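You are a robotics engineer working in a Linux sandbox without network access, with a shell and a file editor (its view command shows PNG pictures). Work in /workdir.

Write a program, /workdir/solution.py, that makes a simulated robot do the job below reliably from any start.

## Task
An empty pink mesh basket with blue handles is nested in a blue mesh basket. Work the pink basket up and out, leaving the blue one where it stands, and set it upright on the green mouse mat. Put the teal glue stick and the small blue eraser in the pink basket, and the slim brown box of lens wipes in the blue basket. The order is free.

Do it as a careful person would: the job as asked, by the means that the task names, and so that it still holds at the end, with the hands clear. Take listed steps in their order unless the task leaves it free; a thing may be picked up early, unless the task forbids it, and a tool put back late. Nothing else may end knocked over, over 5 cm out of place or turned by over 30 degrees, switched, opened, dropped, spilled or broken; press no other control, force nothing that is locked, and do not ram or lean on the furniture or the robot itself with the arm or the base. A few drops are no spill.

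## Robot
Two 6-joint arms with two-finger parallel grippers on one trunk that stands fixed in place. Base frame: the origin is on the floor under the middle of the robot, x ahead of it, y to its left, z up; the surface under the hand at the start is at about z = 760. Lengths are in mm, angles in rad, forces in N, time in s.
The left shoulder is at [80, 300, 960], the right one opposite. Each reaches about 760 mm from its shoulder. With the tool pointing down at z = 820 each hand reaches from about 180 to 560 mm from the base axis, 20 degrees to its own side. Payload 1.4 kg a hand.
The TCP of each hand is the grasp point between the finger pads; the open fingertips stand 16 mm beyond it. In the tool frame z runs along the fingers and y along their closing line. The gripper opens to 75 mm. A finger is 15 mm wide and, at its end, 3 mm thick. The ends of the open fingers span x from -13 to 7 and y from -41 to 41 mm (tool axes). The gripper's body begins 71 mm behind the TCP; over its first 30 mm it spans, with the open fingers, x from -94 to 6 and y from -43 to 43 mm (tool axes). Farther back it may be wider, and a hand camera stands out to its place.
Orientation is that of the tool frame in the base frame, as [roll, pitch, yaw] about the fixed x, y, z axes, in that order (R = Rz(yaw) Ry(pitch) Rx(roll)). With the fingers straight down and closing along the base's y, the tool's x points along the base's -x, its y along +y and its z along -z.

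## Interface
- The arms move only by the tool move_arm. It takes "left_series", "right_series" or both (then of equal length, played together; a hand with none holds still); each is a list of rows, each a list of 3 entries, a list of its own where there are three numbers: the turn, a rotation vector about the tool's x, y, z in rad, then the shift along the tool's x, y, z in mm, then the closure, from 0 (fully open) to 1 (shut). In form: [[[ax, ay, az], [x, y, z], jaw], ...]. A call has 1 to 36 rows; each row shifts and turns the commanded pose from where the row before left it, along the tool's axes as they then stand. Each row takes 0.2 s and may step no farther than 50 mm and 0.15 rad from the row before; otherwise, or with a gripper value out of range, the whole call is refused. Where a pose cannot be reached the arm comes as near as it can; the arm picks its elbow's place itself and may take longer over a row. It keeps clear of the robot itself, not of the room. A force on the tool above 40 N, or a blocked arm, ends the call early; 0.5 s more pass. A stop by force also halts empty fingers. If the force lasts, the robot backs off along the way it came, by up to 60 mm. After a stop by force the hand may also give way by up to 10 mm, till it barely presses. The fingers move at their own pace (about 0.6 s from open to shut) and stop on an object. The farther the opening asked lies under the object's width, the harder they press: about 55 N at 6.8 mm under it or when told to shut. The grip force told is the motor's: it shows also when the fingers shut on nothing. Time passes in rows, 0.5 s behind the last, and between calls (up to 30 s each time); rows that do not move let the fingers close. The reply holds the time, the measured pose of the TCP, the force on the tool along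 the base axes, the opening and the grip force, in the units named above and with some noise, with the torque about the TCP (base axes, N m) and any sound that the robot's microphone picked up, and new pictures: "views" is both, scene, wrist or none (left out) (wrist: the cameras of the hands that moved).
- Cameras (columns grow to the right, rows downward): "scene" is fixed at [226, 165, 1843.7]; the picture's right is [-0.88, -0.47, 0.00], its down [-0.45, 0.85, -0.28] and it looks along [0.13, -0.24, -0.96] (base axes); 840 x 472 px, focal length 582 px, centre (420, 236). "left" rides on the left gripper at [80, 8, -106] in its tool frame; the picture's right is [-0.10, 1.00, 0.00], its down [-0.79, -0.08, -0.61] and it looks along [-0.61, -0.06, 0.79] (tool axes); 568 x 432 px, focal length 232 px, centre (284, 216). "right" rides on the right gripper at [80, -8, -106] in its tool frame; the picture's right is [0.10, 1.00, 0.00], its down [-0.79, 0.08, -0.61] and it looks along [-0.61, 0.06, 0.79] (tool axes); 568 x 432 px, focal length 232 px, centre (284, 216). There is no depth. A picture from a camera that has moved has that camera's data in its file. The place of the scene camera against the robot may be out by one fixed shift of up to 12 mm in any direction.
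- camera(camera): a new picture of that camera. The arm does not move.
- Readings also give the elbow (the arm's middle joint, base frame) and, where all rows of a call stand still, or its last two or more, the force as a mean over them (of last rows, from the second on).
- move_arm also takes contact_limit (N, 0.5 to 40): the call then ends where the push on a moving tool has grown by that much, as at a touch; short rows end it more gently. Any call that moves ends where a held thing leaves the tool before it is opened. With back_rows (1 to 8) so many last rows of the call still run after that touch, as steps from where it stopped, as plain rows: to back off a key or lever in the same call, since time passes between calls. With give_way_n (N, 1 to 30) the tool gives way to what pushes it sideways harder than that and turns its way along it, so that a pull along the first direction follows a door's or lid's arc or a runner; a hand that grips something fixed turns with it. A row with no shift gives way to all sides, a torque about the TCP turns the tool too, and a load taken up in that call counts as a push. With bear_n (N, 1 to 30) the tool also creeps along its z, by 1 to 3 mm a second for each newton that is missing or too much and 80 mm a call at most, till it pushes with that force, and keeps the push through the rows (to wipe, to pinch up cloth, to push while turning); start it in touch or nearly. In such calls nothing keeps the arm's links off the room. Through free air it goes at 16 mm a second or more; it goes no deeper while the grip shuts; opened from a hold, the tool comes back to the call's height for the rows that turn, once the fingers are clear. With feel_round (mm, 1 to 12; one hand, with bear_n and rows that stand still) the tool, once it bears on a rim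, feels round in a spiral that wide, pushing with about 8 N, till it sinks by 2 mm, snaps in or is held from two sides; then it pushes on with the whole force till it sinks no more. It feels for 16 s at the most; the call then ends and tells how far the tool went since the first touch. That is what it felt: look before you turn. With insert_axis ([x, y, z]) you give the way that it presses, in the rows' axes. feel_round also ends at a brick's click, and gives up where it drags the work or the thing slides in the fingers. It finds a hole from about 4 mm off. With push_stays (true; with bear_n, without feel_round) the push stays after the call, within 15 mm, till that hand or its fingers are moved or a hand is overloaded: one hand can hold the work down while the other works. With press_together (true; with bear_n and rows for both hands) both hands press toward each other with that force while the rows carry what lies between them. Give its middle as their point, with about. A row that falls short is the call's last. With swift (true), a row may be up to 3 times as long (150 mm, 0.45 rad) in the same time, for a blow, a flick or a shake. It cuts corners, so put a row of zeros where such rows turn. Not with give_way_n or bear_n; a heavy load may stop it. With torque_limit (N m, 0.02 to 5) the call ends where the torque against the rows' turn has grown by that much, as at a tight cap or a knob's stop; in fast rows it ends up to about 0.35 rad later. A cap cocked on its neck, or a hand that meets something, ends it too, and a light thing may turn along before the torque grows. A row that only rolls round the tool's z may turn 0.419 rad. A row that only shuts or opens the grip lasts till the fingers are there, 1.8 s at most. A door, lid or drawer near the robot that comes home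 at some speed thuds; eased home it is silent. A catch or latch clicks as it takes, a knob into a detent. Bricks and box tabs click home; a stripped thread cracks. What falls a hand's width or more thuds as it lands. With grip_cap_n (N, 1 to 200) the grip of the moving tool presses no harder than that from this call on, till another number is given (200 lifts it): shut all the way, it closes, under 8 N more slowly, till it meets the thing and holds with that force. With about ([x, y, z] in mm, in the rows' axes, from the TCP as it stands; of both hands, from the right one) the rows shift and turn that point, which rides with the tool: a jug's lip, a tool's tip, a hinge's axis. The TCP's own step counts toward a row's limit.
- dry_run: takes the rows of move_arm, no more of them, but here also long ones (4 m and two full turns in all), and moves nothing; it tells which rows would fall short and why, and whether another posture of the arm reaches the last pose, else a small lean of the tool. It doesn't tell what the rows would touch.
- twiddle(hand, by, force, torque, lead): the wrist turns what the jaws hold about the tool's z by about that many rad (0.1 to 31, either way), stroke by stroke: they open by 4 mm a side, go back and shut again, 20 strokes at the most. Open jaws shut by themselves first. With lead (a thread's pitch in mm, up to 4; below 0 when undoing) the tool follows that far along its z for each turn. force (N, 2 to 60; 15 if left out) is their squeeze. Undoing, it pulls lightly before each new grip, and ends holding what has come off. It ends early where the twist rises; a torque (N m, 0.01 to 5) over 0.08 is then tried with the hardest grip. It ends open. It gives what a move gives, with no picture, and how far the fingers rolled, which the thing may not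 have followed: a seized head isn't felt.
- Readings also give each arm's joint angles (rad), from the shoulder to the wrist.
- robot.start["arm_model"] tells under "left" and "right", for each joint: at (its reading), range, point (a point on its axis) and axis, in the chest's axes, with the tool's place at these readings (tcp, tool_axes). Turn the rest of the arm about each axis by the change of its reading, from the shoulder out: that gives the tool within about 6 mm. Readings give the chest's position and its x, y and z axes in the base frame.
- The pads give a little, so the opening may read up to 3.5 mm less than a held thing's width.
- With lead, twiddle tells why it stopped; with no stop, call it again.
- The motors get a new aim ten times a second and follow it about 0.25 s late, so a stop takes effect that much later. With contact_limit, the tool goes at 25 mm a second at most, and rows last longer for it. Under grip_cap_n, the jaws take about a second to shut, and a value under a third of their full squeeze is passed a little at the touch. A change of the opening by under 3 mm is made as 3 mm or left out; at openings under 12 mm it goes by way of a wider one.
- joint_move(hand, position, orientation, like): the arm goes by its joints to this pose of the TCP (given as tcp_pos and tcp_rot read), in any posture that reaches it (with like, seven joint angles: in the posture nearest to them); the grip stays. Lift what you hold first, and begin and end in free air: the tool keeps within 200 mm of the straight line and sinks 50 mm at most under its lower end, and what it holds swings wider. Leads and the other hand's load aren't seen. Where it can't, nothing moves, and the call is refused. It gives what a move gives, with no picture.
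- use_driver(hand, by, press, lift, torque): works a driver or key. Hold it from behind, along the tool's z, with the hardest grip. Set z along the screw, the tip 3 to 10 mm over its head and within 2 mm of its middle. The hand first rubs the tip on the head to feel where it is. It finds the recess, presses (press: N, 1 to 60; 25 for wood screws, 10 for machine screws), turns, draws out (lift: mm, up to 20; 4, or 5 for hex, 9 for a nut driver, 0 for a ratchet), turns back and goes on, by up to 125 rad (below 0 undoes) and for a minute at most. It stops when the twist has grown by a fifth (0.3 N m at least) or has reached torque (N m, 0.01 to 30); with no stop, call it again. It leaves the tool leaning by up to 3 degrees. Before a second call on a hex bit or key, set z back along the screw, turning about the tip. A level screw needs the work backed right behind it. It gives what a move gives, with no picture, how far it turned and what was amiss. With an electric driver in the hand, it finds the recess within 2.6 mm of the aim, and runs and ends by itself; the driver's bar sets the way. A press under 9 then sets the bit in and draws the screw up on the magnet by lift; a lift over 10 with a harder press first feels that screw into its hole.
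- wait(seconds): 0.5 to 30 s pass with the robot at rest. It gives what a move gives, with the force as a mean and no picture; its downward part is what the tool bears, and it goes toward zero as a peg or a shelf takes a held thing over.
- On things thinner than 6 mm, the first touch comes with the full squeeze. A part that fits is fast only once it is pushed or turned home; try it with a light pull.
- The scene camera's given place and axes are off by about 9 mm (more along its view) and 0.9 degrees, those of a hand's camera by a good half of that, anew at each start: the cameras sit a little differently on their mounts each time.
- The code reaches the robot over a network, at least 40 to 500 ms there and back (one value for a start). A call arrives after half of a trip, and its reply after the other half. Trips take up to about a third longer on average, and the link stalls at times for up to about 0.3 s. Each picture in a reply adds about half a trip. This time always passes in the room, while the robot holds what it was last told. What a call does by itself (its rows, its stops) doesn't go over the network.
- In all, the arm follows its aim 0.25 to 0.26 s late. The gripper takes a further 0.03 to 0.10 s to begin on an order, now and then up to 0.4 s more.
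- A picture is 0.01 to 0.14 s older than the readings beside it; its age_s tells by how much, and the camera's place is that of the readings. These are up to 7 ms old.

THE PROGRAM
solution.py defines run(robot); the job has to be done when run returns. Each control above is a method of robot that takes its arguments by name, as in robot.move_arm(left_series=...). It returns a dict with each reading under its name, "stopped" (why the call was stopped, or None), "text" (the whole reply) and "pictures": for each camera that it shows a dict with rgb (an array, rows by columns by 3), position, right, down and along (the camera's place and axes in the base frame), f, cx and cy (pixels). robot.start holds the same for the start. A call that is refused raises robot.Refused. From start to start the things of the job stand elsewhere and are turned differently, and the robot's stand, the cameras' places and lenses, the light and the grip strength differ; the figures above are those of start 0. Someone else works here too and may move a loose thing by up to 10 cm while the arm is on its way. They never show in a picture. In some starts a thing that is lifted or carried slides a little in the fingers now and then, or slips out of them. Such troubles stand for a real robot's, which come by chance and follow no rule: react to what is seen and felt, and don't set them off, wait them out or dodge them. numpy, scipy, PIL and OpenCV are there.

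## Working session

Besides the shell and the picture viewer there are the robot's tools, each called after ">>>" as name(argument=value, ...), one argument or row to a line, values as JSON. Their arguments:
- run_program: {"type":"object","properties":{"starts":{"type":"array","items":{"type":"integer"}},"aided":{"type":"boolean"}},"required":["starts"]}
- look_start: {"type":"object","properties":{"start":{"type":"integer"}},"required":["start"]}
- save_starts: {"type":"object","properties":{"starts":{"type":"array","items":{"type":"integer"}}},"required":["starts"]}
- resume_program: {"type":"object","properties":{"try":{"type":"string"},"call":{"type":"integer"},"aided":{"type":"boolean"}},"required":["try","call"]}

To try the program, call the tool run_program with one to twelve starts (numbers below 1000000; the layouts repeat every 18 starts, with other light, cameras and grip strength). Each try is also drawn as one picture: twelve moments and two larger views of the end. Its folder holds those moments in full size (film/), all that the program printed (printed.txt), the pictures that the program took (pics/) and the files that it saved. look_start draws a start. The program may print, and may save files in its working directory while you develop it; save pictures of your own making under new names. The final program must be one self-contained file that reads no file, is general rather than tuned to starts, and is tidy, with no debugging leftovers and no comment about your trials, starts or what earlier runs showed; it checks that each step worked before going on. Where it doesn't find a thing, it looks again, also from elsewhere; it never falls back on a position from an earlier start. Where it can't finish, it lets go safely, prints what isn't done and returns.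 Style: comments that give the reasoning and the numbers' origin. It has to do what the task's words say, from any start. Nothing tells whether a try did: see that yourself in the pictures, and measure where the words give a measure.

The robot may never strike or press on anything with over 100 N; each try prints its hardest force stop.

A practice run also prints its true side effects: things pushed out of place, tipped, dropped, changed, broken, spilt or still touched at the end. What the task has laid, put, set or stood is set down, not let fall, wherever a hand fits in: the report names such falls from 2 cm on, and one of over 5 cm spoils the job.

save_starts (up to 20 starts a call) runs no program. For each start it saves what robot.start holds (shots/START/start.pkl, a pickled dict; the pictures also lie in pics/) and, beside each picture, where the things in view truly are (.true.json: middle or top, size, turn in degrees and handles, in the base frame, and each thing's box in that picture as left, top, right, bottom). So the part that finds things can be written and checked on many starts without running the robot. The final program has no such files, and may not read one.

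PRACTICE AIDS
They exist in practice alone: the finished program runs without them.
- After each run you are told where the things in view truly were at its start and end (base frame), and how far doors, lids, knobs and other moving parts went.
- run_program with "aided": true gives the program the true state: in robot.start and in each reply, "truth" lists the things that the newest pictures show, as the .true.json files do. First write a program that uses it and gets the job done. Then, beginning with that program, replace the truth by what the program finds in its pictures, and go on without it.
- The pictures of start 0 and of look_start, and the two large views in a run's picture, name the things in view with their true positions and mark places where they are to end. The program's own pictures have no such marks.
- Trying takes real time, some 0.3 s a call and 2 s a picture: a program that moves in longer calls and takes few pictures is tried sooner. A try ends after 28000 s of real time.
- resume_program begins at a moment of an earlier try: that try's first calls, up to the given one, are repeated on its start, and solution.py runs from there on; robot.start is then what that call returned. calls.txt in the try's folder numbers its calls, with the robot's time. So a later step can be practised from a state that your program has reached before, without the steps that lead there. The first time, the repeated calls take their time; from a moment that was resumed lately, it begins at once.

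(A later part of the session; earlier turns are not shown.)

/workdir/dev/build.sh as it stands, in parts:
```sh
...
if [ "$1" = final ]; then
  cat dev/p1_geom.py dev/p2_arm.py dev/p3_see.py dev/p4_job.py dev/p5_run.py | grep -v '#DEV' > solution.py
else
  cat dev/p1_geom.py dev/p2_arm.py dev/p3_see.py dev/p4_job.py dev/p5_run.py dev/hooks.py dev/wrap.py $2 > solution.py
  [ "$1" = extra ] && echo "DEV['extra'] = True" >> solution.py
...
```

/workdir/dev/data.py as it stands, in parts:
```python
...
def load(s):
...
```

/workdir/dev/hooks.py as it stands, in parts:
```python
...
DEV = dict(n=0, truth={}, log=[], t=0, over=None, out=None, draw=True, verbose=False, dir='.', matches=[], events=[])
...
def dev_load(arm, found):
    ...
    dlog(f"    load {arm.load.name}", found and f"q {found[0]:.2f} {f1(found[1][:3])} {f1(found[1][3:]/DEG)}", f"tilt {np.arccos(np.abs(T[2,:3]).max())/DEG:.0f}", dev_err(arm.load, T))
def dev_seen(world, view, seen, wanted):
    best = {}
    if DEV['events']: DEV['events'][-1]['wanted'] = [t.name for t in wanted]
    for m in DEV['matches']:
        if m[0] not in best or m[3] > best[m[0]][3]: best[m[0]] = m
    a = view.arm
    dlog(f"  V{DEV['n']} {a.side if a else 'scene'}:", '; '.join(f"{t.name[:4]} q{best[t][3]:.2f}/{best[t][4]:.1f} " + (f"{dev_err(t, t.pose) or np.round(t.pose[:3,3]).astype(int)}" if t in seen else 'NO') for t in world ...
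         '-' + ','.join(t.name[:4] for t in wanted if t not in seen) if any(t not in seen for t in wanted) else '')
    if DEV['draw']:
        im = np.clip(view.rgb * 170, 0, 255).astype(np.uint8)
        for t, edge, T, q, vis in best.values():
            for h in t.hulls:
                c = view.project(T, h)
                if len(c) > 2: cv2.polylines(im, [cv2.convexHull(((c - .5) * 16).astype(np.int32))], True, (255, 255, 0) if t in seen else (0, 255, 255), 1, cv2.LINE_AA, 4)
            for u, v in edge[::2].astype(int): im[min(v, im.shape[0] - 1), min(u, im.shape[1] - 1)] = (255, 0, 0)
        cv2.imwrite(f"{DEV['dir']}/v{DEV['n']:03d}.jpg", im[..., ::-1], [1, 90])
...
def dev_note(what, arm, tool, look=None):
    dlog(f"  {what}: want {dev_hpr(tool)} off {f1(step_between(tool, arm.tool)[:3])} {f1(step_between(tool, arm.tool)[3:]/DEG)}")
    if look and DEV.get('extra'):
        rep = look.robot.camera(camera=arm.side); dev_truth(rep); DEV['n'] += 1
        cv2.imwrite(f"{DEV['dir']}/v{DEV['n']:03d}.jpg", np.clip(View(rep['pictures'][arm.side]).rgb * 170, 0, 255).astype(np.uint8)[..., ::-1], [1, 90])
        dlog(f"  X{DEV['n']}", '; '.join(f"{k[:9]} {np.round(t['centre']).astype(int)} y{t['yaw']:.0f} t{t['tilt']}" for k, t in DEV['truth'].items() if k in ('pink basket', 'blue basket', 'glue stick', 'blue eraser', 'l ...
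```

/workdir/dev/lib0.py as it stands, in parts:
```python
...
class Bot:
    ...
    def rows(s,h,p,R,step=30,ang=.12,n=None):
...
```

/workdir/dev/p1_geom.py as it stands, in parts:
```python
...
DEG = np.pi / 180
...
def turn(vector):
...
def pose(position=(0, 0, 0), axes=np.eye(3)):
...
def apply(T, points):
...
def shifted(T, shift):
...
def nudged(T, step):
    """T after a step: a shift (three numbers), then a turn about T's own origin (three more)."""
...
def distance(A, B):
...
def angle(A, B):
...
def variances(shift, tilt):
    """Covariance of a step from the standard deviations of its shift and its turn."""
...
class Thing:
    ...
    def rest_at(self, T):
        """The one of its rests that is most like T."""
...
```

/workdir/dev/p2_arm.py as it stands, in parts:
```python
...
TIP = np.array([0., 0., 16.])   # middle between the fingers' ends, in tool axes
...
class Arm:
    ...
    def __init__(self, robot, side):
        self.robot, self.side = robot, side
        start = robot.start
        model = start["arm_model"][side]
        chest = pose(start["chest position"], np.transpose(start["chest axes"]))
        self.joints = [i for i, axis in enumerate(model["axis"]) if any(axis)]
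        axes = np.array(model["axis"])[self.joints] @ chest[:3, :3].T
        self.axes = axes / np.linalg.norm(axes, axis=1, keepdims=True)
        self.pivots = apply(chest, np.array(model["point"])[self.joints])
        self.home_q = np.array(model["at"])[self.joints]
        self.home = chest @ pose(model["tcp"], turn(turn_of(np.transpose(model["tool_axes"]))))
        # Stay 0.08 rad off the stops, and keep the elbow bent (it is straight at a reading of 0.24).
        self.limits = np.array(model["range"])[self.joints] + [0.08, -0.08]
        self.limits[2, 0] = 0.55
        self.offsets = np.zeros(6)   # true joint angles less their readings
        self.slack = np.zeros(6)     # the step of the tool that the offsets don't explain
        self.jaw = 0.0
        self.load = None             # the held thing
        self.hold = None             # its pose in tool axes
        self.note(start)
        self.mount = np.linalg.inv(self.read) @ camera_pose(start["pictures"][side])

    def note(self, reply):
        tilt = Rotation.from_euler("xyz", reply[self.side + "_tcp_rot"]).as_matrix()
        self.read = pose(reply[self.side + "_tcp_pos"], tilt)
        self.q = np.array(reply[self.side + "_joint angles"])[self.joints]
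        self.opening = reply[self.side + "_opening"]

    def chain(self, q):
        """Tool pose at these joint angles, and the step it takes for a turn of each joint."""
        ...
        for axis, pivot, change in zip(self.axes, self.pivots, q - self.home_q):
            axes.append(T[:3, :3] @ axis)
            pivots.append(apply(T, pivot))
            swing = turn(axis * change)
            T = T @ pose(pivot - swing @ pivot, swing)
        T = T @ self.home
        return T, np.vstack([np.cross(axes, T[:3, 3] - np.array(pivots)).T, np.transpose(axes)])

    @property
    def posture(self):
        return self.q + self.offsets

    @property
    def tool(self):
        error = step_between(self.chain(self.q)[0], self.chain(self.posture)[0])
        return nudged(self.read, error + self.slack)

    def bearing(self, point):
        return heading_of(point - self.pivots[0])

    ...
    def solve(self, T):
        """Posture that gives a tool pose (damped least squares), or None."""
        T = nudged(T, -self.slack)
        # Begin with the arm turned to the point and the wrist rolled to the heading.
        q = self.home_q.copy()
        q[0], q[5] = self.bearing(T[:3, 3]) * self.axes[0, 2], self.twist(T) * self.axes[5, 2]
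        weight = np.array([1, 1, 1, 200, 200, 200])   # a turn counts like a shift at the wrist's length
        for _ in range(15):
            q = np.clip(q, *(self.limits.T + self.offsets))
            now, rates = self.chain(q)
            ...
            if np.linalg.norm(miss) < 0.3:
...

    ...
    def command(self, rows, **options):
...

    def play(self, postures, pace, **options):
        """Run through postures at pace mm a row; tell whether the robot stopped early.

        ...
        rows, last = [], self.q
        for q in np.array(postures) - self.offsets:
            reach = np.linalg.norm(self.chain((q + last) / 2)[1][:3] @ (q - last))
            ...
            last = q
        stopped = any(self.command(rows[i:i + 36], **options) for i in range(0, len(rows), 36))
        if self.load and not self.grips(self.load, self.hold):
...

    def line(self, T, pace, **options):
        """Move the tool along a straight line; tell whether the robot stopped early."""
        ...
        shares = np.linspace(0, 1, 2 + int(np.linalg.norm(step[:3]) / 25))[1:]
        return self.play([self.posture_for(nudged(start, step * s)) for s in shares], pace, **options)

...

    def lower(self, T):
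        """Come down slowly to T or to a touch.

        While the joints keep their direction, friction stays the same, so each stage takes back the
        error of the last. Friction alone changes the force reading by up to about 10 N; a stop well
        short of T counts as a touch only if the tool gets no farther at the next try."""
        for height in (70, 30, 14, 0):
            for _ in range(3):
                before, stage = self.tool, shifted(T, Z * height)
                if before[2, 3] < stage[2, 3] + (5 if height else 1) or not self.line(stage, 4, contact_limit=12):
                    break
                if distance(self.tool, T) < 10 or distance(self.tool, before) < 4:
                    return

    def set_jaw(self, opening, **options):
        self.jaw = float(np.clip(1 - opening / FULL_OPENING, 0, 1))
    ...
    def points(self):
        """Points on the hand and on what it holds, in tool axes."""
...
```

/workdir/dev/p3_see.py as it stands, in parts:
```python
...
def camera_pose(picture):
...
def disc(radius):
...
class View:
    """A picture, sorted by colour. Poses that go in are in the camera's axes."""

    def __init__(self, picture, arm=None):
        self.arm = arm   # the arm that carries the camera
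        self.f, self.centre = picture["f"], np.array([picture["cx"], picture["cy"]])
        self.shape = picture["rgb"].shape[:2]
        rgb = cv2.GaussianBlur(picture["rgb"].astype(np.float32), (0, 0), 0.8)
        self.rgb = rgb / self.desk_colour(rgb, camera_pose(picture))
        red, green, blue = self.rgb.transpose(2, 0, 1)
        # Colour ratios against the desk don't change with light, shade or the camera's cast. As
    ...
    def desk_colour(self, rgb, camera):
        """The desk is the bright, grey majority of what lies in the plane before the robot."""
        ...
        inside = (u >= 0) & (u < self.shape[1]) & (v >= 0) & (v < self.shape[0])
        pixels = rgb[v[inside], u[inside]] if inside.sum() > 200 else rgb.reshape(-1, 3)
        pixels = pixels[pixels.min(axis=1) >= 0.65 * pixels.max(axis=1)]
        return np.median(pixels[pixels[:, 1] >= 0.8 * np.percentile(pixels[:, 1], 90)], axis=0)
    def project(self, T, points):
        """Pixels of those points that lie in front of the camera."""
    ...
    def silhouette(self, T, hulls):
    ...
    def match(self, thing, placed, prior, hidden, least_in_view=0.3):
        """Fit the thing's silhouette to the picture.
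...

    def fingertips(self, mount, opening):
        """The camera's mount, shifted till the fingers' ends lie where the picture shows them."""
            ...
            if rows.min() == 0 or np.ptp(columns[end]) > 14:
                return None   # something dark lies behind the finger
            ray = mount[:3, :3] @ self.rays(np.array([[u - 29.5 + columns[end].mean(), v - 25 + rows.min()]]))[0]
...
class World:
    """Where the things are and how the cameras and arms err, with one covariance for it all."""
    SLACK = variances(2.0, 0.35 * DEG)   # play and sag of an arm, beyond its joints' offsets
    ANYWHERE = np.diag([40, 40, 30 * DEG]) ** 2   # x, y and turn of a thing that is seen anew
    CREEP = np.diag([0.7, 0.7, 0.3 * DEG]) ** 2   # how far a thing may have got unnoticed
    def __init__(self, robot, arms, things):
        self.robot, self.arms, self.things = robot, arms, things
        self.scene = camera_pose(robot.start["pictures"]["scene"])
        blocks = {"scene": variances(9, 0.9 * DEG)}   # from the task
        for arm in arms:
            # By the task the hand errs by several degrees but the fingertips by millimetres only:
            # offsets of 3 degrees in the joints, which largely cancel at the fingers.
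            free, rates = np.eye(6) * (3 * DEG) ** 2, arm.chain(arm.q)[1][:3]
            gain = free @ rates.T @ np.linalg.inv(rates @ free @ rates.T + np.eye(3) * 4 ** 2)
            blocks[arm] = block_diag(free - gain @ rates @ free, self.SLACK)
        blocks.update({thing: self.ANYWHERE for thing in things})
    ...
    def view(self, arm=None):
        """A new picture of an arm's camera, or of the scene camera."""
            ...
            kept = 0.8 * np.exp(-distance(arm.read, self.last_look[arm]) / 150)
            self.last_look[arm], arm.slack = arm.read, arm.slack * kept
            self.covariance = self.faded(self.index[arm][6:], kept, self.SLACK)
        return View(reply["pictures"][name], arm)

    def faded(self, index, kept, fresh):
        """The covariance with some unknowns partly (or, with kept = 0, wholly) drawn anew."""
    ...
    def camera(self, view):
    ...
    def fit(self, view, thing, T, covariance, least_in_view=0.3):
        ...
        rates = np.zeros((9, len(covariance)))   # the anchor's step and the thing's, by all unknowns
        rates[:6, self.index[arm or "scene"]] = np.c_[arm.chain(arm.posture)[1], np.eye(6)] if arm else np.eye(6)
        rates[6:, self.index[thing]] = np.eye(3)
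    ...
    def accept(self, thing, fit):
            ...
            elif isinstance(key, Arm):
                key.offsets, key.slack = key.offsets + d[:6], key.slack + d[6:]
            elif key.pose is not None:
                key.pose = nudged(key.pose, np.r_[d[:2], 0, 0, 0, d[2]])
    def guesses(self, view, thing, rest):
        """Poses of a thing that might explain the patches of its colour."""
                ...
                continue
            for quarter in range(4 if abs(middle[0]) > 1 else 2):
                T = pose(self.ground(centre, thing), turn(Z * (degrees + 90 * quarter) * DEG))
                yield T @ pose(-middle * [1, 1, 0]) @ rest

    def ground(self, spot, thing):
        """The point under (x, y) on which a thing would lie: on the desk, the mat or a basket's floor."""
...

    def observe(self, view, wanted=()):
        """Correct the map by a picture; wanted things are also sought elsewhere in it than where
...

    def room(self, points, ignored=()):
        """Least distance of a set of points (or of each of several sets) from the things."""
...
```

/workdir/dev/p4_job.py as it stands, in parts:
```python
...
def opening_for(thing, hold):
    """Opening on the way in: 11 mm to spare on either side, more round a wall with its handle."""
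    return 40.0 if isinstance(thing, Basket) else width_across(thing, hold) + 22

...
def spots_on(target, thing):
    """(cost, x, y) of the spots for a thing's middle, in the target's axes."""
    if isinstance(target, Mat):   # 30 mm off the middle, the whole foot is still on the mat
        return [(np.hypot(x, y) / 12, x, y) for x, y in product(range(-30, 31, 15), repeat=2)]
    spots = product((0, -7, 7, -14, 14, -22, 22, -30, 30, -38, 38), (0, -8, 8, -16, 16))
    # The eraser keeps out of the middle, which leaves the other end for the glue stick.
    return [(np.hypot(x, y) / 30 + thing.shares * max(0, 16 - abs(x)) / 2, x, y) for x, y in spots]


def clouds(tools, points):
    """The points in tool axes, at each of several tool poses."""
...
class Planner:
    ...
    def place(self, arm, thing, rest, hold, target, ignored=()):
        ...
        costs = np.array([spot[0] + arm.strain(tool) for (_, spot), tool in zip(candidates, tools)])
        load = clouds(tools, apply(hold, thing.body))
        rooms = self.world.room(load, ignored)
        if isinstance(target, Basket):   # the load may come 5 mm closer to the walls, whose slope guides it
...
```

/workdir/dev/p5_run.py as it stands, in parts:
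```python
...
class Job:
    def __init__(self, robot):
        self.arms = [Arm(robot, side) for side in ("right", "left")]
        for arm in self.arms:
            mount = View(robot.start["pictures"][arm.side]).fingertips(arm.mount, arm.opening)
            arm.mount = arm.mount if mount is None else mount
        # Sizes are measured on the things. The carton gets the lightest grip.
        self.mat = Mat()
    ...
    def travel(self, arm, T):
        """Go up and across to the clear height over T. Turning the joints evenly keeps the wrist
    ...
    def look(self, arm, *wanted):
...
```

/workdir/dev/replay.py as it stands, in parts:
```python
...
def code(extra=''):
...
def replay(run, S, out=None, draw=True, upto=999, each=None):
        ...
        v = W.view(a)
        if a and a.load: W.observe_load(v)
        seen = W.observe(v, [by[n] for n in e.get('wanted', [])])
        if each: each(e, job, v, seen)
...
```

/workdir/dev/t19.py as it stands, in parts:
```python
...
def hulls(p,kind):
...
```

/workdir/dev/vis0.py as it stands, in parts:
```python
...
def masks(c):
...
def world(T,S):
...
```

View /workdir/pics/v.png

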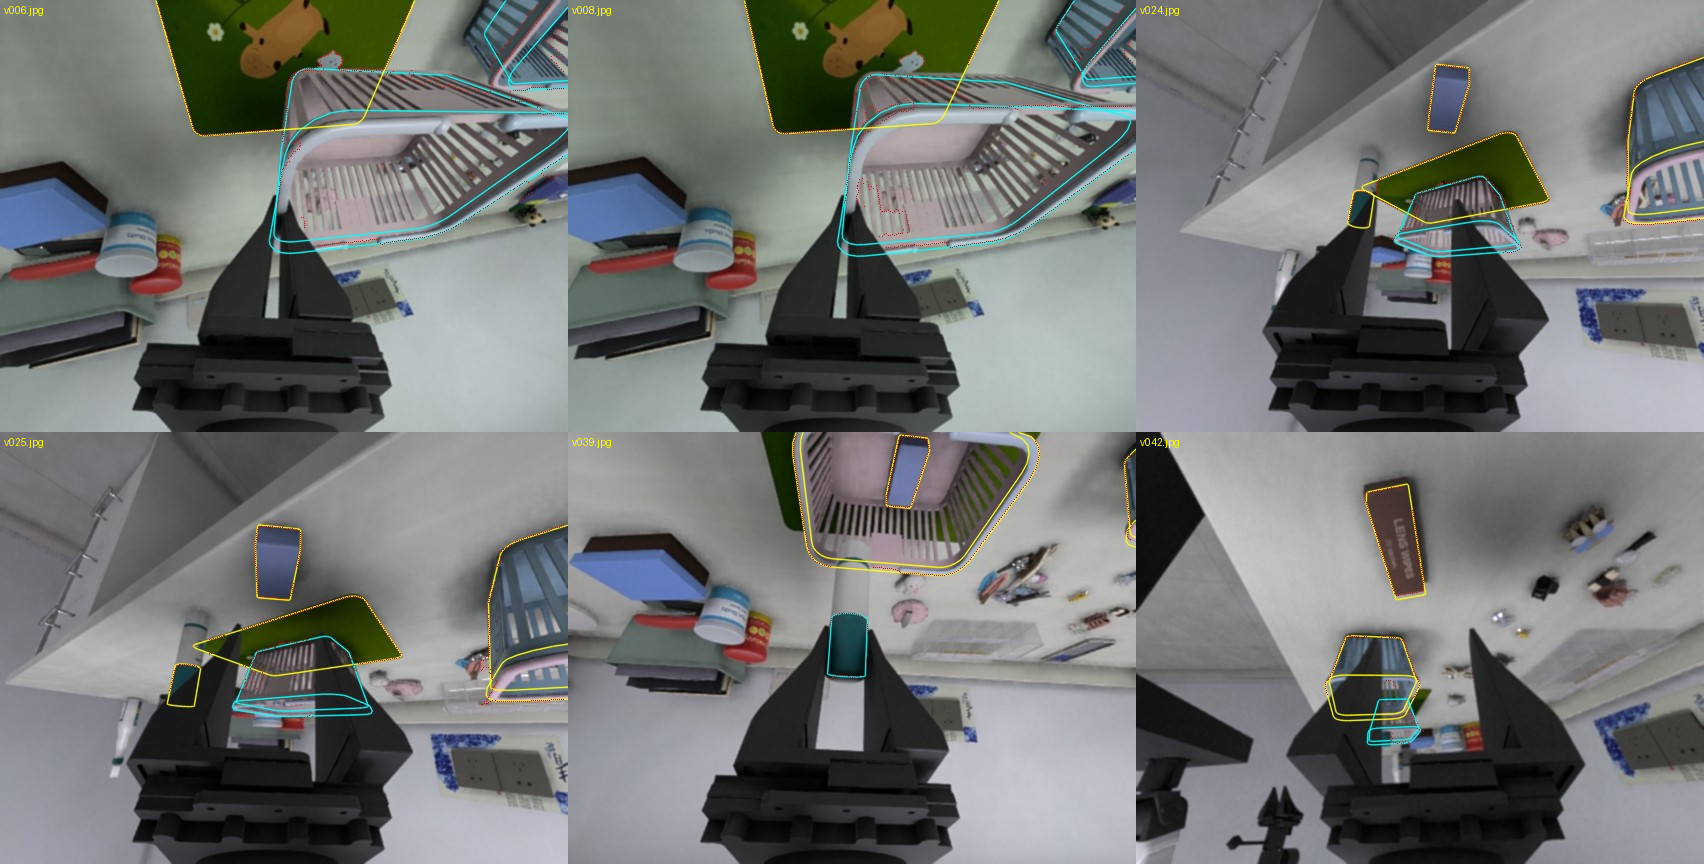

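```bash
cd /workdir && cat > dev/t22.py <<'E'
import sys; sys.path.insert(0,'dev')
from replay import *
import numpy as np, cv2
np.set_printoptions(precision=3,suppress=True,linewidth=170)
S=code()
log,events=pickle.load(open(sys.argv[1]+'/log.pkl','rb'))
pics=[(0,k,p) for k,p in log[0][2]['pictures'].items()]+[(e['n'],k,p) for e in events if 'reply' in e for k,p in e['reply']['pictures'].items()]
for side in ('scene','right','left'):
    out=[]
    for n,k,p in pics:
        if k!=side: continue
        v=S.View(p); rgb=cv2.GaussianBlur(p['rgb'].astype(np.float32),(0,0),.8); w=v.desk_colour(rgb,S.camera_pose(p))
        g=rgb[345:365,255:315].reshape(-1,3).mean(0)
        out.append(f"{n}:{w[1]:.0f},{np.log(w[0]/w[1])*100:.0f},{np.log(w[2]/w[1])*100:.0f}|{g[1]:.0f}")
    print(side,' '.join(out))
E
python3 dev/t22.py runs/008_start0
```

```text
scene 0:110,-1,-7|102 1:111,-1,-7|103 11:111,-1,-7|103 13:112,-1,-7|103 15:112,-1,-7|103 17:112,-1,-7|103 19:112,-1,-7|103 21:112,-1,-7|103 23:112,-1,-7|103 34:112,-1,-7|103 89:112,-1,-7|119 90:112,-1,-7|119
right 0:98,1,-5|25 2:112,1,-2|17 3:106,1,-4|15 6:98,5,0|11 7:99,1,-4|11 8:99,7,2|11 10:89,2,-2|13 12:95,3,-4|15 14:100,3,-4|16 16:89,3,-4|13 18:100,3,-4|15 20:85,3,-4|12 22:91,3,-4|14 24:110,1,-5|13 25:106,0,-5|12 28:105,1,-4|16 30:102,0,-4|15 31:99,1,-5|10 32:102,1,-5|12 35:112,1,-5|13 36:103,1,-5|12 39:100,0,-4|14 41:92,1,-5|14
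left 0:112,0,-7|28 42:117,0,-7|21 43:110,0,-6|19 46:104,0,-6|14 47:113,0,-7|12 49:113,0,-7|16 50:111,0,-7|19 51:119,0,-7|22 54:102,0,-6|13 55:115,0,-7|14 57:114,0,-7|16 58:105,0,-7|18 59:110,0,-7|19 62:107,0,-6|14 64:103,0,-6|14 66:98,0,-7|12 67:108,0,-7|11 69:117,0,-7|16 70:110,0,-7|19 71:114,0,-7|20 74:110,0,-6|15 76:109,0,-6|15 78:98,0,-7|12 79:113,0,-7|12 81:119,0,-7|17 82:114,0,-7|20 83:102,0,-7|17 86:103,0,-6|13 88:105,1,-6|15
```

```bash
cd /workdir
for r in 002 003 004; do echo == $r; tail -25 runs/${r}_start0/printed.txt | cut -c1-170; done
```

```text
== 002
right_opening: 75.0
right_gripper_force: 0.0
right_joint angles: [0.503, 0.574, 0.0, 1.157, 1.407, 1.569, 0.503]
right_elbow: [203.0, -221.0, 1182.0]
left joints allow a turn about the tool's z of: [0.873, -3.316]
chest position: [-0.0, 0.0, 960.1]
chest axes: [[1.0, 0.0, 0.0], [0.0, 1.0, 0.0], [0.0, 0.0, 1.0]]
grip right t 13.6 p [380.4, -100.0, 960.6] F [-1.2, -0.9, -0.7] M [0.01, -0.03, 0.01] op 0.0 38.2 stop None
Traceback (most recent call last):
  File "solution.py", line 76, in run
    b.go('right',[380,-100,960],tool(90),'r'); b.snap('left')
    ~~~~^^^^^^^^^^^^^^^^^^^^^^^^^^^^^^^^^^^^^
  File "solution.py", line 49, in go
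    rows=s.rows(h,p,R,step,n=n)
  File "solution.py", line 41, in rows
    p0,R0=s.pose(h); p=np.array(p,float); w=vr(R0.T@R)
          ~~~~~~^^^
  File "solution.py", line 39, in pose
    def pose(s,h): return np.array(s.last[h+'_tcp_pos']),Rot.from_euler('xyz',s.last[h+'_tcp_rot']).as_matrix()
                                   ~~~~~~^^^^^^^^^^^^^^
KeyError: 'right_tcp_pos'
== 003
grip left t 21.2 p [389.1, 93.1, 1003.7] F [-1.2, 0.4, -1.0] M [0.11, 0.03, 0.02] op 38.0 0.1 stop None
grip left t 22.9 p [389.1, 93.0, 1003.7] F [-2.5, 0.4, -0.1] M [0.06, 0.03, 0.07] op 0.0 42.2 stop None
grip left t 25.0 p [389.4, 91.7, 1003.8] F [-1.7, 0.9, -1.1] M [0.01, -0.01, 0.0] op 75.0 0.1 stop None
up left t 28.7 p [400.9, 295.8, 981.0] F [-3.7, -0.4, -1.6] M [-0.04, -0.01, -0.05] op 75.0 0.0 stop None
    err [ 0.9 -4.2  1. ] [-0.61 -0.28 -0.89]
r right t 31.2 p [428.7, -57.5, 965.7] F [4.9, 4.7, 2.6] M [-0.04, 0.06, 0.08] op 75.0 0.1 stop None
    err [-1.3  2.5  5.7] [ 0.59 -0.82  0.71]
r right t 32.3 p [441.4, -43.6, 933.0] F [-10.1, -6.8, -3.4] M [-0.01, -0.07, -0.03] op 75.0 0.0 stop None
    err [ 1.4 -3.6  3. ] [-0.02 -0.37 -0.27]
r right t 34.2 p [489.1, -77.9, 909.2] F [6.7, 3.0, 0.9] M [-0.05, 0.05, 0.04] op 75.0 0.1 stop None
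    err [ -0.9   2.1 -10.8] [-1.17  1.01  0.16]
r right t 37.7 p [431.7, -1.6, 921.8] F [5.7, 4.8, 0.9] M [-0.02, 0.08, -0.02] op 75.0 0.0 stop None
    err [ 1.7 -1.6  1.8] [ 0.25 -0.08 -0.84]
r right t 41.2 p [429.8, -198.4, 925.5] F [-6.7, -1.6, -1.7] M [-0.06, -0.04, 0.01] op 75.0 0.1 stop None
    err [-0.2  1.6  5.5] [ 0.39 -0.91  1.01]
r right t 43.1 p [381.0, -200.8, 894.5] F [5.0, 2.0, 1.1] M [-0.03, 0.04, -0.05] op 75.0 0.0 stop None
    err [ 1.  -0.8 -5.5] [-0.15  1.14 -1.12]
r right t 46.2 p [380.3, -199.0, 901.7] F [4.9, 1.4, 0.2] M [-0.03, 0.04, 0.04] op 75.0 0.1 stop None
    err [0.3 1.  1.7] [ 0.16 -0.13  1.29]
r right t 48.5 p [379.5, -199.7, 900.1] F [4.2, 0.6, 0.4] M [0.0, 0.05, 0.02] op 75.0 0.1 stop None
    err [-0.5  0.3  0.1] [-0.23  0.09 -0.16]
r right t 49.8 p [380.7, -202.1, 899.5] F [3.3, -0.5, -0.4] M [0.0, 0.02, 0.01] op 75.0 0.0 stop None
    err [ 0.7 -2.1 -0.5] [ -0.13   0.02 162.71]
r right t 53.8 p [479.2, -278.2, 865.6] F [-11.2, -0.7, -0.7] M [0.04, -0.03, 0.02] op 75.0 0.1 stop None
    err [-0.8  1.8  5.6] [ 0.43 -1.03 -0.02]
== 004
at right t 6.2 p [477.6, -76.5, 867.0] F [-3.4, -1.9, 0.2] M [-0.01, 0.05, 0.02] op 41.0 0.0 stop None
    err [-2.4 -0.5 -5. ] [-0.36  0.68  0.1 ]
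l left t 8.7 p [459.2, 233.0, 902.4] F [-5.5, 1.3, -1.1] M [0.05, 0.0, 0.03] op 75.0 0.0 stop None
    err [-0.8  3.   2.4] [ 0.12 -0.36  0.79]
   TRUTH before [('pink', [490.0, 0.0, 839.0], -90.0, 0), ('blue', [490.0, 0.0, 799.0], -90.0, 0)]
grip right t 13.0 p [482.3, -71.8, 871.5] F [-1.9, -2.3, 0.9] M [0.14, -0.04, 0.08] op 2.4 28.3 stop None
   TRUTH gripped [('pink', [492.0, -6.0, 840.0], -89.0, 2), ('blue', [492.0, -5.0, 799.0], -89.0, 0)]
lift right t 14.5 p [478.0, -74.5, 874.0] F [-4.7, -3.0, -0.7] M [0.07, -0.03, 0.04] op 2.4 27.7 stop None
    err [-4.3 -2.7 -9.5] [-0.88  1.17 -0.22]
   TRUTH lift [('pink', [488.0, -10.0, 840.0], -89.0, 3), ('blue', [488.0, -8.0, 799.0], -89.0, 0)]
lift right t 16.2 p [477.0, -76.0, 881.6] F [-2.2, -0.9, -2.2] M [0.02, -0.02, 0.04] op 2.4 27.6 stop None
    err [-1.  -1.5 -4.4] [-0.49  0.68 -0.06]
   TRUTH lift [('pink', [487.0, -11.0, 847.0], -89.0, 4), ('blue', [488.0, -8.0, 799.0], -89.0, 0)]
lift right t 17.8 p [476.7, -76.3, 890.2] F [-1.6, -0.4, -2.5] M [0.0, -0.01, 0.02] op 2.4 28.0 stop None
    err [-0.3 -0.3 -3.4] [-0.13  0.41  0.01]
   TRUTH lift [('pink', [486.0, -12.0, 855.0], -89.0, 4), ('blue', [488.0, -8.0, 799.0], -89.0, 0)]
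lift right t 19.5 p [475.9, -76.0, 900.4] F [-3.2, -1.1, -3.3] M [0.01, -0.03, 0.04] op 2.4 27.7 stop None
    err [-0.8  0.3 -1.8] [-0.2   0.19  0.05]
   TRUTH lift [('pink', [485.0, -12.0, 865.0], -89.0, 4), ('blue', [488.0, -8.0, 799.0], -89.0, 0)]
lift right t 21.2 p [475.8, -76.4, 912.3] F [0.9, -0.5, -2.0] M [0.02, -0.04, 0.04] op 2.4 28.0 stop None
    err [-0.1 -0.4 -0.1] [0. 0. 0.]
   TRUTH lift [('pink', [485.0, -12.0, 877.0], -89.0, 4), ('blue', [488.0, -8.0, 799.0], -89.0, 0)]
lift right t 22.8 p [475.7, -76.4, 924.9] F [0.2, -0.6, -2.9] M [0.03, -0.03, 0.02] op 2.4 27.5 stop None
    err [-0.1  0.   0.6] [ 0.1  -0.12 -0.02]
   TRUTH lift [('pink', [485.0, -12.0, 889.0], -89.0, 4), ('blue', [488.0, -8.0, 799.0], -89.0, 0)]
```

```bash
cd /workdir && cp -r dev dev_bak1 && python3 - <<'E'
def sub(p, pairs):
    s=open(p).read()
    for a,b in pairs:
        assert s.count(a)==1,(p,a,s.count(a))
        s=s.replace(a,b)
    open(p,'w').write(s)
def between(p,a,b,new):
    s=open(p).read(); i=s.index(a); j=s.index(b,i) if b else len(s); open(p,'w').write(s[:i]+new+s[j:])

sub('dev/p2_arm.py',[
('''        self.offsets = np.zeros(6)   # true joint angles less their readings
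        self.slack = np.zeros(6)     # the step of the tool that the offsets don't explain
''','''        # What the readings get wrong: each joint's zero and its scale, and a step of the tool besides.
        self.errors = np.zeros((3, 6))
        self.offsets, self.scales, self.slack = self.errors
'''),
('''        self.load = None             # the held thing
        self.hold = None             # its pose in tool axes
''','''        self.load = None   # the held thing
        self.hold = None   # its pose in tool axes
'''),
('''        self.opening = reply[self.side + "_opening"]
''','''        self.opening, self.push = reply[self.side + "_opening"], reply[self.side + "_contact_force"][2]
'''),
('''    @property
    def posture(self):
        return self.q + self.offsets
''','''    def true_angles(self, readings):
        return readings + self.offsets + self.scales * (readings - self.home_q)

    def readings(self, posture):
        return self.home_q + (posture - self.offsets - self.home_q) / (1 + self.scales)

    @property
    def posture(self):
        return self.true_angles(self.q)
'''),
('''    def bearing(self, point):''','''    def rates(self):
        """The tool's step for a change of each of the errors."""
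        by_joint = self.chain(self.posture)[1]
        return np.c_[by_joint, by_joint * (self.q - self.home_q), np.eye(6)]

    def bearing(self, point):'''),
("np.clip(q, *(self.limits.T + self.offsets))","np.clip(q, *self.true_angles(self.limits.T))"),
("def play(self, postures, pace, **options):","def play(self, postures, pace):"),
("for q in np.array(postures) - self.offsets:","for q in self.readings(np.array(postures)):"),
("self.command(rows[i:i + 36], **options)","self.command(rows[i:i + 36])"),
("def line(self, T, pace, **options):","def line(self, T, pace):"),
("for s in shares], pace, **options)","for s in shares], pace)"),
])
between('dev/p2_arm.py','    def lower(self, T):','    def set_jaw','''    def lower(self, T):
        """Come down slowly to T or to a touch.

        Each stage takes back what friction has left of the last. Friction swings the sideways force
        reading by 20 N and more, but the upward one by 4 N only, so that one tells of a touch. The arm
        is soft, about 0.5 N a mm, so a stage that meets something presses on it lightly."""
        for height in (90, 55, 22, 0, 0, 0):
            stage = shifted(T, Z * height)
            if height and self.tool[2, 3] < stage[2, 3] + 10:
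                continue
            if self.line(stage, 6 if height else 4) or self.push > 12 or distance(self.tool, T) < 3:
                return

''')

sub('dev/p3_see.py',[
('''    def __init__(self, picture, arm=None):
        self.arm = arm   # the arm that carries the camera
''','''    def __init__(self, picture, white=None, arm=None):
        self.arm = arm   # the arm that carries the camera
'''),
('''        self.rgb = rgb / self.desk_colour(rgb, camera_pose(picture))
''','''        self.white = self.desk_colour(rgb, camera_pose(picture)) if white is None else white
        self.rgb = rgb / self.white
'''),
('''        pixels = rgb[v[inside], u[inside]] if inside.sum() > 200 else rgb.reshape(-1, 3)
''','''        pixels = rgb[v[inside], u[inside]]
'''),
('''    def fingertips(self, mount, opening):''','''    def detail(self, T, points):
        """How much contrast there is in and right round the silhouette of some points."""
        region = cv2.dilate(self.silhouette(T, [points]), disc(2)) > self.hidden
        slope = np.hypot(*np.gradient(self.rgb.mean(axis=2)))
        return np.sqrt(slope[region]).sum() / max(region.sum(), 1)

    def fingertips(self, mount, opening):'''),
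('''    SLACK = variances(2.0, 0.35 * DEG)   # play and sag of an arm, beyond its joints' offsets
''','''    SLACK = variances(2.0, 0.35 * DEG)   # play and sag of an arm, beyond the errors of its joints
'''),
('''        self.scene = camera_pose(robot.start["pictures"]["scene"])
''','''        self.scene = camera_pose(robot.start["pictures"]["scene"])
        # Each camera keeps its exposure and cast, and at the start each has much bare desk in view.
        first = {name: View(picture) for name, picture in robot.start["pictures"].items()}
        self.whites = {name: view.white for name, view in first.items()}
'''),
('''            # By the task the hand errs by several degrees but the fingertips by millimetres only:
            # offsets of 3 degrees in the joints, which largely cancel at the fingers.
''','''            arm.mount = first[arm.side].fingertips(arm.mount, arm.opening)
            # By the task the hand errs by several degrees but the fingertips by millimetres only:
            # offsets of 3 degrees in the joints, which largely cancel at the fingers. The errors
            # change with the posture, by up to 3 % of a joint's travel.
'''),
("block_diag(free - gain @ rates @ free, self.SLACK)","block_diag(free - gain @ rates @ free, np.eye(6) * 0.025 ** 2, self.SLACK)"),
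('''                return None   # something dark lies behind the finger''','''                return mount   # something dark lies behind the finger'''),
('''            self.last_look[arm], arm.slack = arm.read, arm.slack * kept
            self.covariance = self.faded(self.index[arm][6:], kept, self.SLACK)
        return View(reply["pictures"][name], arm)''','''            self.last_look[arm] = arm.read
            arm.slack *= kept
            self.covariance = self.faded(self.index[arm][-6:], kept, self.SLACK)
        return View(reply["pictures"][name], self.whites[name], arm)'''),
("np.c_[arm.chain(arm.posture)[1], np.eye(6)] if arm else np.eye(6)","arm.rates() if arm else np.eye(6)"),
("                key.offsets, key.slack = key.offsets + d[:6], key.slack + d[6:]\n","                key.errors += d.reshape(3, 6)\n"),
('''            for quarter in range(4 if abs(middle[0]) > 1 else 2):
                T = pose(self.ground(centre, thing), turn(Z * (degrees + 90 * quarter) * DEG))
                yield T @ pose(-middle * [1, 1, 0]) @ rest
''','''            for yaw in (degrees, degrees + 90):
                both = [pose(self.ground(centre, thing), turn(Z * (yaw + half) * DEG))
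                        @ pose(-middle * [1, 1, 0]) @ rest for half in (0, 180)]
                # The outline doesn't tell on which side of its cap a lying glue stick is. That is the
                # side with room for it, and there the one with shading and print rather than bare desk.
                yield max(both, key=lambda T: (self.room(apply(T, thing.body), [thing]) > -8,
                                               view.detail(np.linalg.inv(camera) @ T, thing.body)))
'''),
])
between('dev/p3_see.py','    def observe(self, view, wanted=()):','    def room(self, points, ignored=()):','''    def seek(self, view, thing):
        """The best fit for a thing: where it was, near there (someone may have moved it by 100 mm),
        or, if its place isn't known, anywhere."""
        anew = self.faded(self.index[thing], 0, self.ANYWHERE)
        fit = thing.pose is not None and self.fit(view, thing, thing.pose, self.covariance)
        if fit and fit[0] > 0.8:
            return fit
        # A new place has to fit clearly better than the old one, a rarer rest than the usual one.
        for rest, bonus in zip(thing.rests, (0.08, 0.16)):
            places = [T for T in self.guesses(view, thing, rest)
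                      if thing.pose is None or distance(T, thing.pose) < 150]
            if thing.pose is not None and rest is thing.rest_at(thing.pose):
                places.append(thing.pose)
            fits = [self.fit(view, thing, T, anew, 0.5) for T in places]
            best = max(filter(None, fits), key=lambda f: f[0], default=None)
            if best and best[0] > (fit[0] if fit else thing.good_fit) + bonus:
                fit = best
        return fit

    def observe(self, view):
        """Correct the map by a picture. Gives the things that were seen."""
        if view.arm and view.arm.load:
            self.observe_load(view)
        carried = [arm.load for arm in self.arms] + [thing.inner for thing in self.things]
        seen = []
        for thing in self.things:   # the large ones come first: they tell most about the camera
            index = self.index[thing]
            self.covariance[np.ix_(index, index)] += self.CREEP
            fit = thing not in carried and self.seek(view, thing)
            if fit:
                self.accept(thing, fit)
                seen.append(thing)
        dev_seen(self, view, seen)  #DEV
        return seen

    def observe_load(self, view):
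        """Correct how a thing sits in the fingers: it can slide between them and pivot about y,
        and a basket's wall also bends."""
        arm, to_camera, hidden = view.arm, np.linalg.inv(view.arm.mount), view.hidden.copy()
        if isinstance(arm.load, Basket):
            prior = variances([4, 1, 4], np.array([4, 6, 3]) * DEG)
        else:
            prior = variances([3, 1, 5], np.array([1, 2, 1]) * DEG)
            # Between the fingers a thing is in shade, and is seen so flatly that glare greys it.
            hidden[int(view.project(to_camera, TIP[None])[0, 1]) + 12:] = 1
        found = view.match(arm.load, lambda d: to_camera @ nudged(arm.hold, d), prior, hidden, 0.2)
        dev_load(arm, found)  #DEV
        if found and found[0] > 0.65:
            arm.hold = nudged(arm.hold, found[1])

    def shows_inside(self, view, basket, other):
        """Does the other basket's colour fill this one's opening more than its own does?"""
        opening = view.silhouette(np.linalg.inv(self.camera(view)) @ basket.pose, basket.hulls[1:2])
        return np.sum(opening & view.masks[other.hallmark]) > np.sum(opening & view.masks[basket.hallmark])

''')

sub('dev/p4_job.py',[
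("return 40.0 if isinstance","return 48.0 if isinstance"),
('''    if isinstance(target, Mat):   # 30 mm off the middle, the whole foot is still on the mat
        return [(np.hypot(x, y) / 12, x, y) for x, y in product(range(-30, 31, 15), repeat=2)]
''','''    if isinstance(target, Mat):
        # 30 mm off the middle, the whole foot is still on the mat. The hands reach best into a basket
        # that stands a little toward the robot.
        best = -15 * target.pose[0, :2]
        return [(np.linalg.norm(spot - best) / 8, *spot) for spot in product(range(-30, 31, 15), repeat=2)]
'''),
('''        load = clouds(tools, apply(hold, thing.body))
''','''        if arm.load:   # keep to the way the hand is turned, unless another one is clearly better
            now = arm.tool
            costs += [angle(tool, now) / (20 * DEG) for tool in tools]
        load = clouds(tools, apply(hold, thing.body))
'''),
])

sub('dev/hooks.py',[
("def dev_seen(world, view, seen, wanted):","def dev_seen(world, view, seen):\n    wanted = [t for t in world.things if t.pose is None and t not in [a.load for a in world.arms] + [o.inner for o in world.things]]"),
("View(rep['pictures'][arm.side]).rgb","View(rep['pictures'][arm.side], look.whites[arm.side]).rgb"),
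("for t in world.things if t in best),","for t in world.things if t in best and not (a and t is a.load)),"),
])
sub('dev/replay.py',[
('''        if a and a.load: W.observe_load(v)
        seen = W.observe(v, [by[n] for n in e.get('wanted', [])])''','''        seen = W.observe(v)'''),
])
sub('dev/p5_run.py',[
('''        for arm in self.arms:
            mount = View(robot.start["pictures"][arm.side]).fingertips(arm.mount, arm.opening)
            arm.mount = arm.mount if mount is None else mount
''',''),
])
E
time python3 dev/replay.py runs/008_start0; cut -c1-200 off/008_start0/dev.txt | grep -v 'V1[2-9]\|V2[0-3]' | head -70
```

```text
  V1 scene: gree q0.97/1.0 [ 572 -282  760]; blue q0.92/1.0 [517  -1 760]; box  q0.86/1.0 e[30 0 0]1d; eras q0.85/1.0 e[30 -2 0]-0d; glue q0.87/1.0 e[29 -2 0] 
      fit blue basket q 0.75 maha 20.6 [ 8.2 -3.9 -1.4] [-0.6  1.8 -1.3] [-6.6 -6.1] 0.4
  V2 right: gree q0.97/0.5 e[21 -3 -1]-0d; blue q0.79/0.9 e[17 -2 0]0d; box  q0.92/0.4 e[22 0 0]0d 
  V3 right: gree q0.98/0.7 e[18 -3 -1]0d; blue q0.80/0.9 e[15 -3 0]1d; box  q0.01/0.6 NO 
    load pink basket q 0.74 [ 4.   0.3 -1.4] [-0.7  1.5  1. ] tilt 2 e[ 8 -10 -2]0d tilt4
  V6 right: gree q0.99/0.4 e[16 -5 -1]-0d; blue q0.73/0.3 [504  -2 760] 
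    load pink basket q 0.80 [-0.3 -0.4  0.1] [-0.1 -0.8  0.3] tilt 1 e[3 0 2]3d tilt1
  V7 right: gree q0.99/0.4 e[12 -4 -1]-1d; glue q0.95/1.0 e[10 -3 0] 
    load pink basket q 0.78 [-3.   0.1  0.7] [ 0.3 -3.3 -0.4] tilt 3 e[ 6 -8 -1]-1d tilt2
  V8 right: gree q0.99/0.4 e[12 -5 -1]-1d 
  V10 right: gree q0.35/0.7 NO; blue q0.88/0.5 [503   1 760]; pink q0.72/1.0 e[ 7 -10 0]-0d 
  V11 scene: gree q0.95/0.7 [ 550 -284  760]; blue q0.97/1.0 [502   0 760]; pink q0.75/1.0 e[ 9 -6 0]0d; box  q0.87/1.0 e[20 1 0]-1d; eras q0.85/1.0 e[10 0 0]-2d; glue q0.86/1.0 e[ 7 -2 0] 
  V24 right: gree q0.97/0.6 e[ 6 -2 -1]-1d; blue q0.83/0.6 e[11 1 0]-1d; pink q0.48/0.8 NO; eras q0.91/1.0 e[6 2 0]-2d; glue q0.91/0.5 e[ 4 -1 0] 
  V25 right: gree q0.98/0.6 e[ 5 -2 -1]-1d; blue q0.83/0.6 e[11 0 0]-1d; pink q0.28/0.6 NO; eras q0.89/1.0 e[6 2 0]-2d; glue q0.94/0.4 e[ 4 -1 0] 
    load eraser q 0.90 [ 0.6 -0.3  5. ] [-0.1 -0.6  0.1] tilt 2 e[12 -5 -2]-0d tilt1
  V28 right: pink q0.84/0.8 e[ 5 -4 0]-1d 
  V30 right: blue q0.68/0.5 [499   1 760]; pink q0.82/0.8 e[ 3 -3 0]-1d; eras q0.75/1.0 e[14 -4 0]-1d 
  V31 right: gree q0.92/0.7 e[ 3 -4 -1]-1d; blue q0.76/0.9 e[ 8 -1 0]-1d; pink q0.75/0.7 e[ 1 -4 0]-1d; glue q0.95/1.0 e[ 3 -2 0] 
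  V32 right: gree q0.97/0.7 e[ 2 -5 -1]-1d; blue q0.68/0.7 e[ 8 -1 0]-1d; pink q0.69/0.6 e[ 2 -5 0]-1d; glue q0.95/1.0 e[ 3 -2 0] 
      fit eraser q 0.80 maha 22.5 [-0.7 -0.2 -0.3] [ 0.  -0.1 -0. ] [-6.5 -0.5] -0.4
      fit glue stick q 0.84 maha 26.7 [ 0.3  0.7 -1.3] [-0.1  0.   0. ] [-5.5 -1.8] -0.2
  V34 scene: gree q0.97/0.7 [ 542 -284  760]; blue q0.98/1.0 [495   0 760]; pink q0.76/1.0 e[ 3 -5 0]-1d; box  q0.86/1.0 e[13 1 0]-1d; eras q0.80/1.0 e[ 5 -5 0]-1d; glue q0.84/1.0 e[ 1 -2 0] 
  V35 right: gree q0.98/0.7 e[ 2 -5 -1]-1d; blue q0.77/0.8 e[ 7 -1 0]-1d; pink q0.79/0.8 e[ 2 -5 0]-1d; glue q0.95/1.0 e[ 1 -3 0] 
  V36 right: gree q0.99/0.7 e[ 2 -5 -1]-1d; blue q0.64/0.7 e[ 7 -1 0]-1d; pink q0.70/0.7 e[ 2 -5 0]-1d; glue q0.94/1.0 e[ 1 -3 0] 
    load glue stick q 0.94 [-0.1 -0.4  0. ] [-0.1 -0.1  0.1] tilt 1 e[ 0 -3 -1] tilt1
  V39 right: blue q0.84/0.5 [495   0 760]; pink q0.91/0.6 e[ 1 -5 0]-0d; eras q0.95/1.0 e[ 2 -5 0]-1d 
  V41 right: pink q0.74/1.0 e[ 1 -5 0]-0d; eras q0.21/1.0 NO; glue q0.91/1.0 e[ 2 -5 0] 
  V42 left: blue q0.90/0.6 e[6 0 0]0d; pink q0.47/0.4 NO; box  q0.81/0.9 e[9 0 0]0d 
  V43 left: blue q0.79/0.4 e[6 1 0]0d; box  q0.94/0.7 e[9 0 0]0d 
    load box of lens wipes q 0.94 [-0.1 -0.4 -1.7] [-0.3  0.5 -0.1] tilt 2 e[ 6 -2 12]-0d tilt1
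  V46 left: blue q0.84/0.7 e[5 0 0]-1d; pink q0.78/0.4 e[ 1 -5 0]-1d 
    load box of lens wipes q 0.93 [-0.2 -0.1  1. ] [0.3 0.4 0.1] tilt 2 e[10 4 0]-0d tilt2
  V47 left: blue q0.76/0.6 e[6 0 0]-1d 
  V49 left: blue q0.60/0.6 e[ 6 -1 0]-1d; box  q0.94/0.8 e[8 4 0]-1d 
  V50 left: blue q0.72/0.6 e[ 5 -1 0]-1d; box  q0.92/1.0 e[9 3 0]-1d 
  V51 left: blue q0.81/0.6 e[ 5 -1 0]-1d; box  q0.83/1.0 e[8 3 0]-1d 
    load box of lens wipes q 0.94 [-1.9 -0.4  1.9] [-0.2  0.5 -0.3] tilt 2 e[ 5 -2 1]-0d tilt2
  V54 left: blue q0.85/0.7 e[6 0 0]-1d; pink q0.82/0.4 e[ 1 -6 0]-2d 
    load box of lens wipes q 0.89 [ 0.1 -0.1  3.3] [0.1 0.5 0. ] tilt 28 e[10 4 3]-1d tilt27
  V55 left: blue q0.59/0.6 e[7 0 0]-1d 
  V57 left: blue q0.53/0.6 e[ 6 -1 0]-1d; box  q0.94/0.7 e[6 4 0]-0d 
  V58 left: blue q0.69/0.6 e[6 0 0]-1d; box  q0.92/1.0 e[8 3 0]-0d 
  V59 left: blue q0.70/0.6 e[6 0 0]-1d; box  q0.86/0.9 e[8 3 0]-0d 
    load box of lens wipes q 0.92 [ 1.6 -0.4  7.6] [-0.3  0.1 -0.1] tilt 2 e[ 5 -2 1]-1d tilt3
  V62 left: blue q0.86/0.6 e[6 0 0]-1d; pink q0.84/0.5 e[ 2 -7 0]-2d 
    load box of lens wipes q 0.92 [ 0.2 -0.2  1.8] [-0.1  1.5  0.1] tilt 2 e[ 7 -2 -2]-0d
  V64 left: blue q0.89/0.6 e[6 0 0]-1d; pink q0.87/0.4 e[ 3 -8 0]-2d 
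    load box of lens wipes q 0.91 [1.  0.  1.6] [-0.   1.1  0.1] tilt 1 e[ 5 -3 -1]-1d tilt2
  V66 left: blue q0.86/0.7 e[6 0 0]-1d; pink q0.86/0.4 e[ 2 -8 0]-3d 
    load box of lens wipes q 0.87 [ 2.6 -0.6  6.5] [0.6 8.  0.4] tilt 5 e[11 3 -3]-1d tilt2
  V67 left: blue q0.76/0.6 e[7 0 0]-1d 
  V69 left: blue q0.52/0.6 e[7 0 0]-1d; box  q0.92/0.7 e[7 4 0]-1d 
  V70 left: blue q0.72/0.6 e[6 0 0]-1d; box  q0.93/1.0 e[9 3 0]-1d 
  V71 left: blue q0.81/0.6 e[6 0 0]-1d; box  q0.88/1.0 e[8 3 0]-1d 
    load box of lens wipes q 0.92 [ 0.6 -0.4  5.7] [-0.2  0.1 -0.2] tilt 5 e[ 6 -1 1]-2d tilt5
  V74 left: blue q0.86/0.7 e[6 0 0]-1d; pink q0.87/0.4 e[ 2 -9 0]-3d 
    load box of lens wipes q 0.92 [-0.  -0.3  1.1] [-0.1  0.7  0.3] tilt 2 e[ 7 -2 -2]-1d
  V76 left: blue q0.86/0.7 e[7 0 0]-1d; pink q0.85/0.4 e[ 2 -9 0]-3d 
    load box of lens wipes q 0.76 [0.1 0.1 1.8] [ 0.   1.8 -0.1] tilt 4 e[ 7 -1 -2]-1d tilt3
  V78 left: blue q0.86/0.6 e[7 1 0]-1d; pink q0.83/0.4 e[ 2 -9 0]-3d 
    load box of lens wipes q 0.93 [ 0.  -0.1  0.8] [0.3 0.3 0. ] tilt 1 e[11 3 -2]-1d
  V79 left: blue q0.74/0.6 e[7 1 0]-1d 
  V81 left: blue q0.59/0.6 e[7 0 0]-1d; box  q0.94/0.8 e[8 4 0]-1d 
  V82 left: blue q0.70/0.6 e[6 1 0]-1d; box  q0.93/1.0 e[10 3 0]-1d 
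  V83 left: blue q0.82/0.6 e[7 1 0]-1d; box  q0.93/0.9 e[9 3 0]-1d 
    load box of lens wipes q 0.83 [0.8 0.4 5.3] [-1.   5.5 -0.9] tilt 6 e[ 7 -2 -5]-0d tilt5
  V86 left: blue q0.85/0.7 e[7 0 0]-1d; pink q0.83/0.4 e[ 2 -9 0]-4d 
  V88 left: blue q0.41/0.5 NO; pink q0.55/0.5 e[ 3 -8 0]-3d; box  q0.60/0.7 e[ 8 -1 0]-1d; glue q0.87/0.7 e[ 7 -74 0] 
  V89 scene: gree q0.96/0.7 [ 541 -284  760]; blue q0.90/1.0 [493   0 760]; pink q0.74/1.0 e[ 2 -5 0]-2d; box  q0.88/1.0 e[ 8 -1 0]-1d; eras q0.85/1.0 e[ 2 -6 0]-1d; glue q0.97/1.0 e[ 1 -5 0] 
  V90 scene: gree q0.97/0.7 [ 541 -284  760]; blue q0.90/1.0 [493   0 760]; pink q0.75/1.0 e[ 2 -5 0]-2d; box  q0.88/1.0 e[ 8 -1 0]-1d; eras q0.92/0.9 e[ 2 -6 0]-0d; glue q0.97/1.0 e[ 1 -5 0] 
real	0m18.370s
user	0m17.474s
sys	0m0.737s
```

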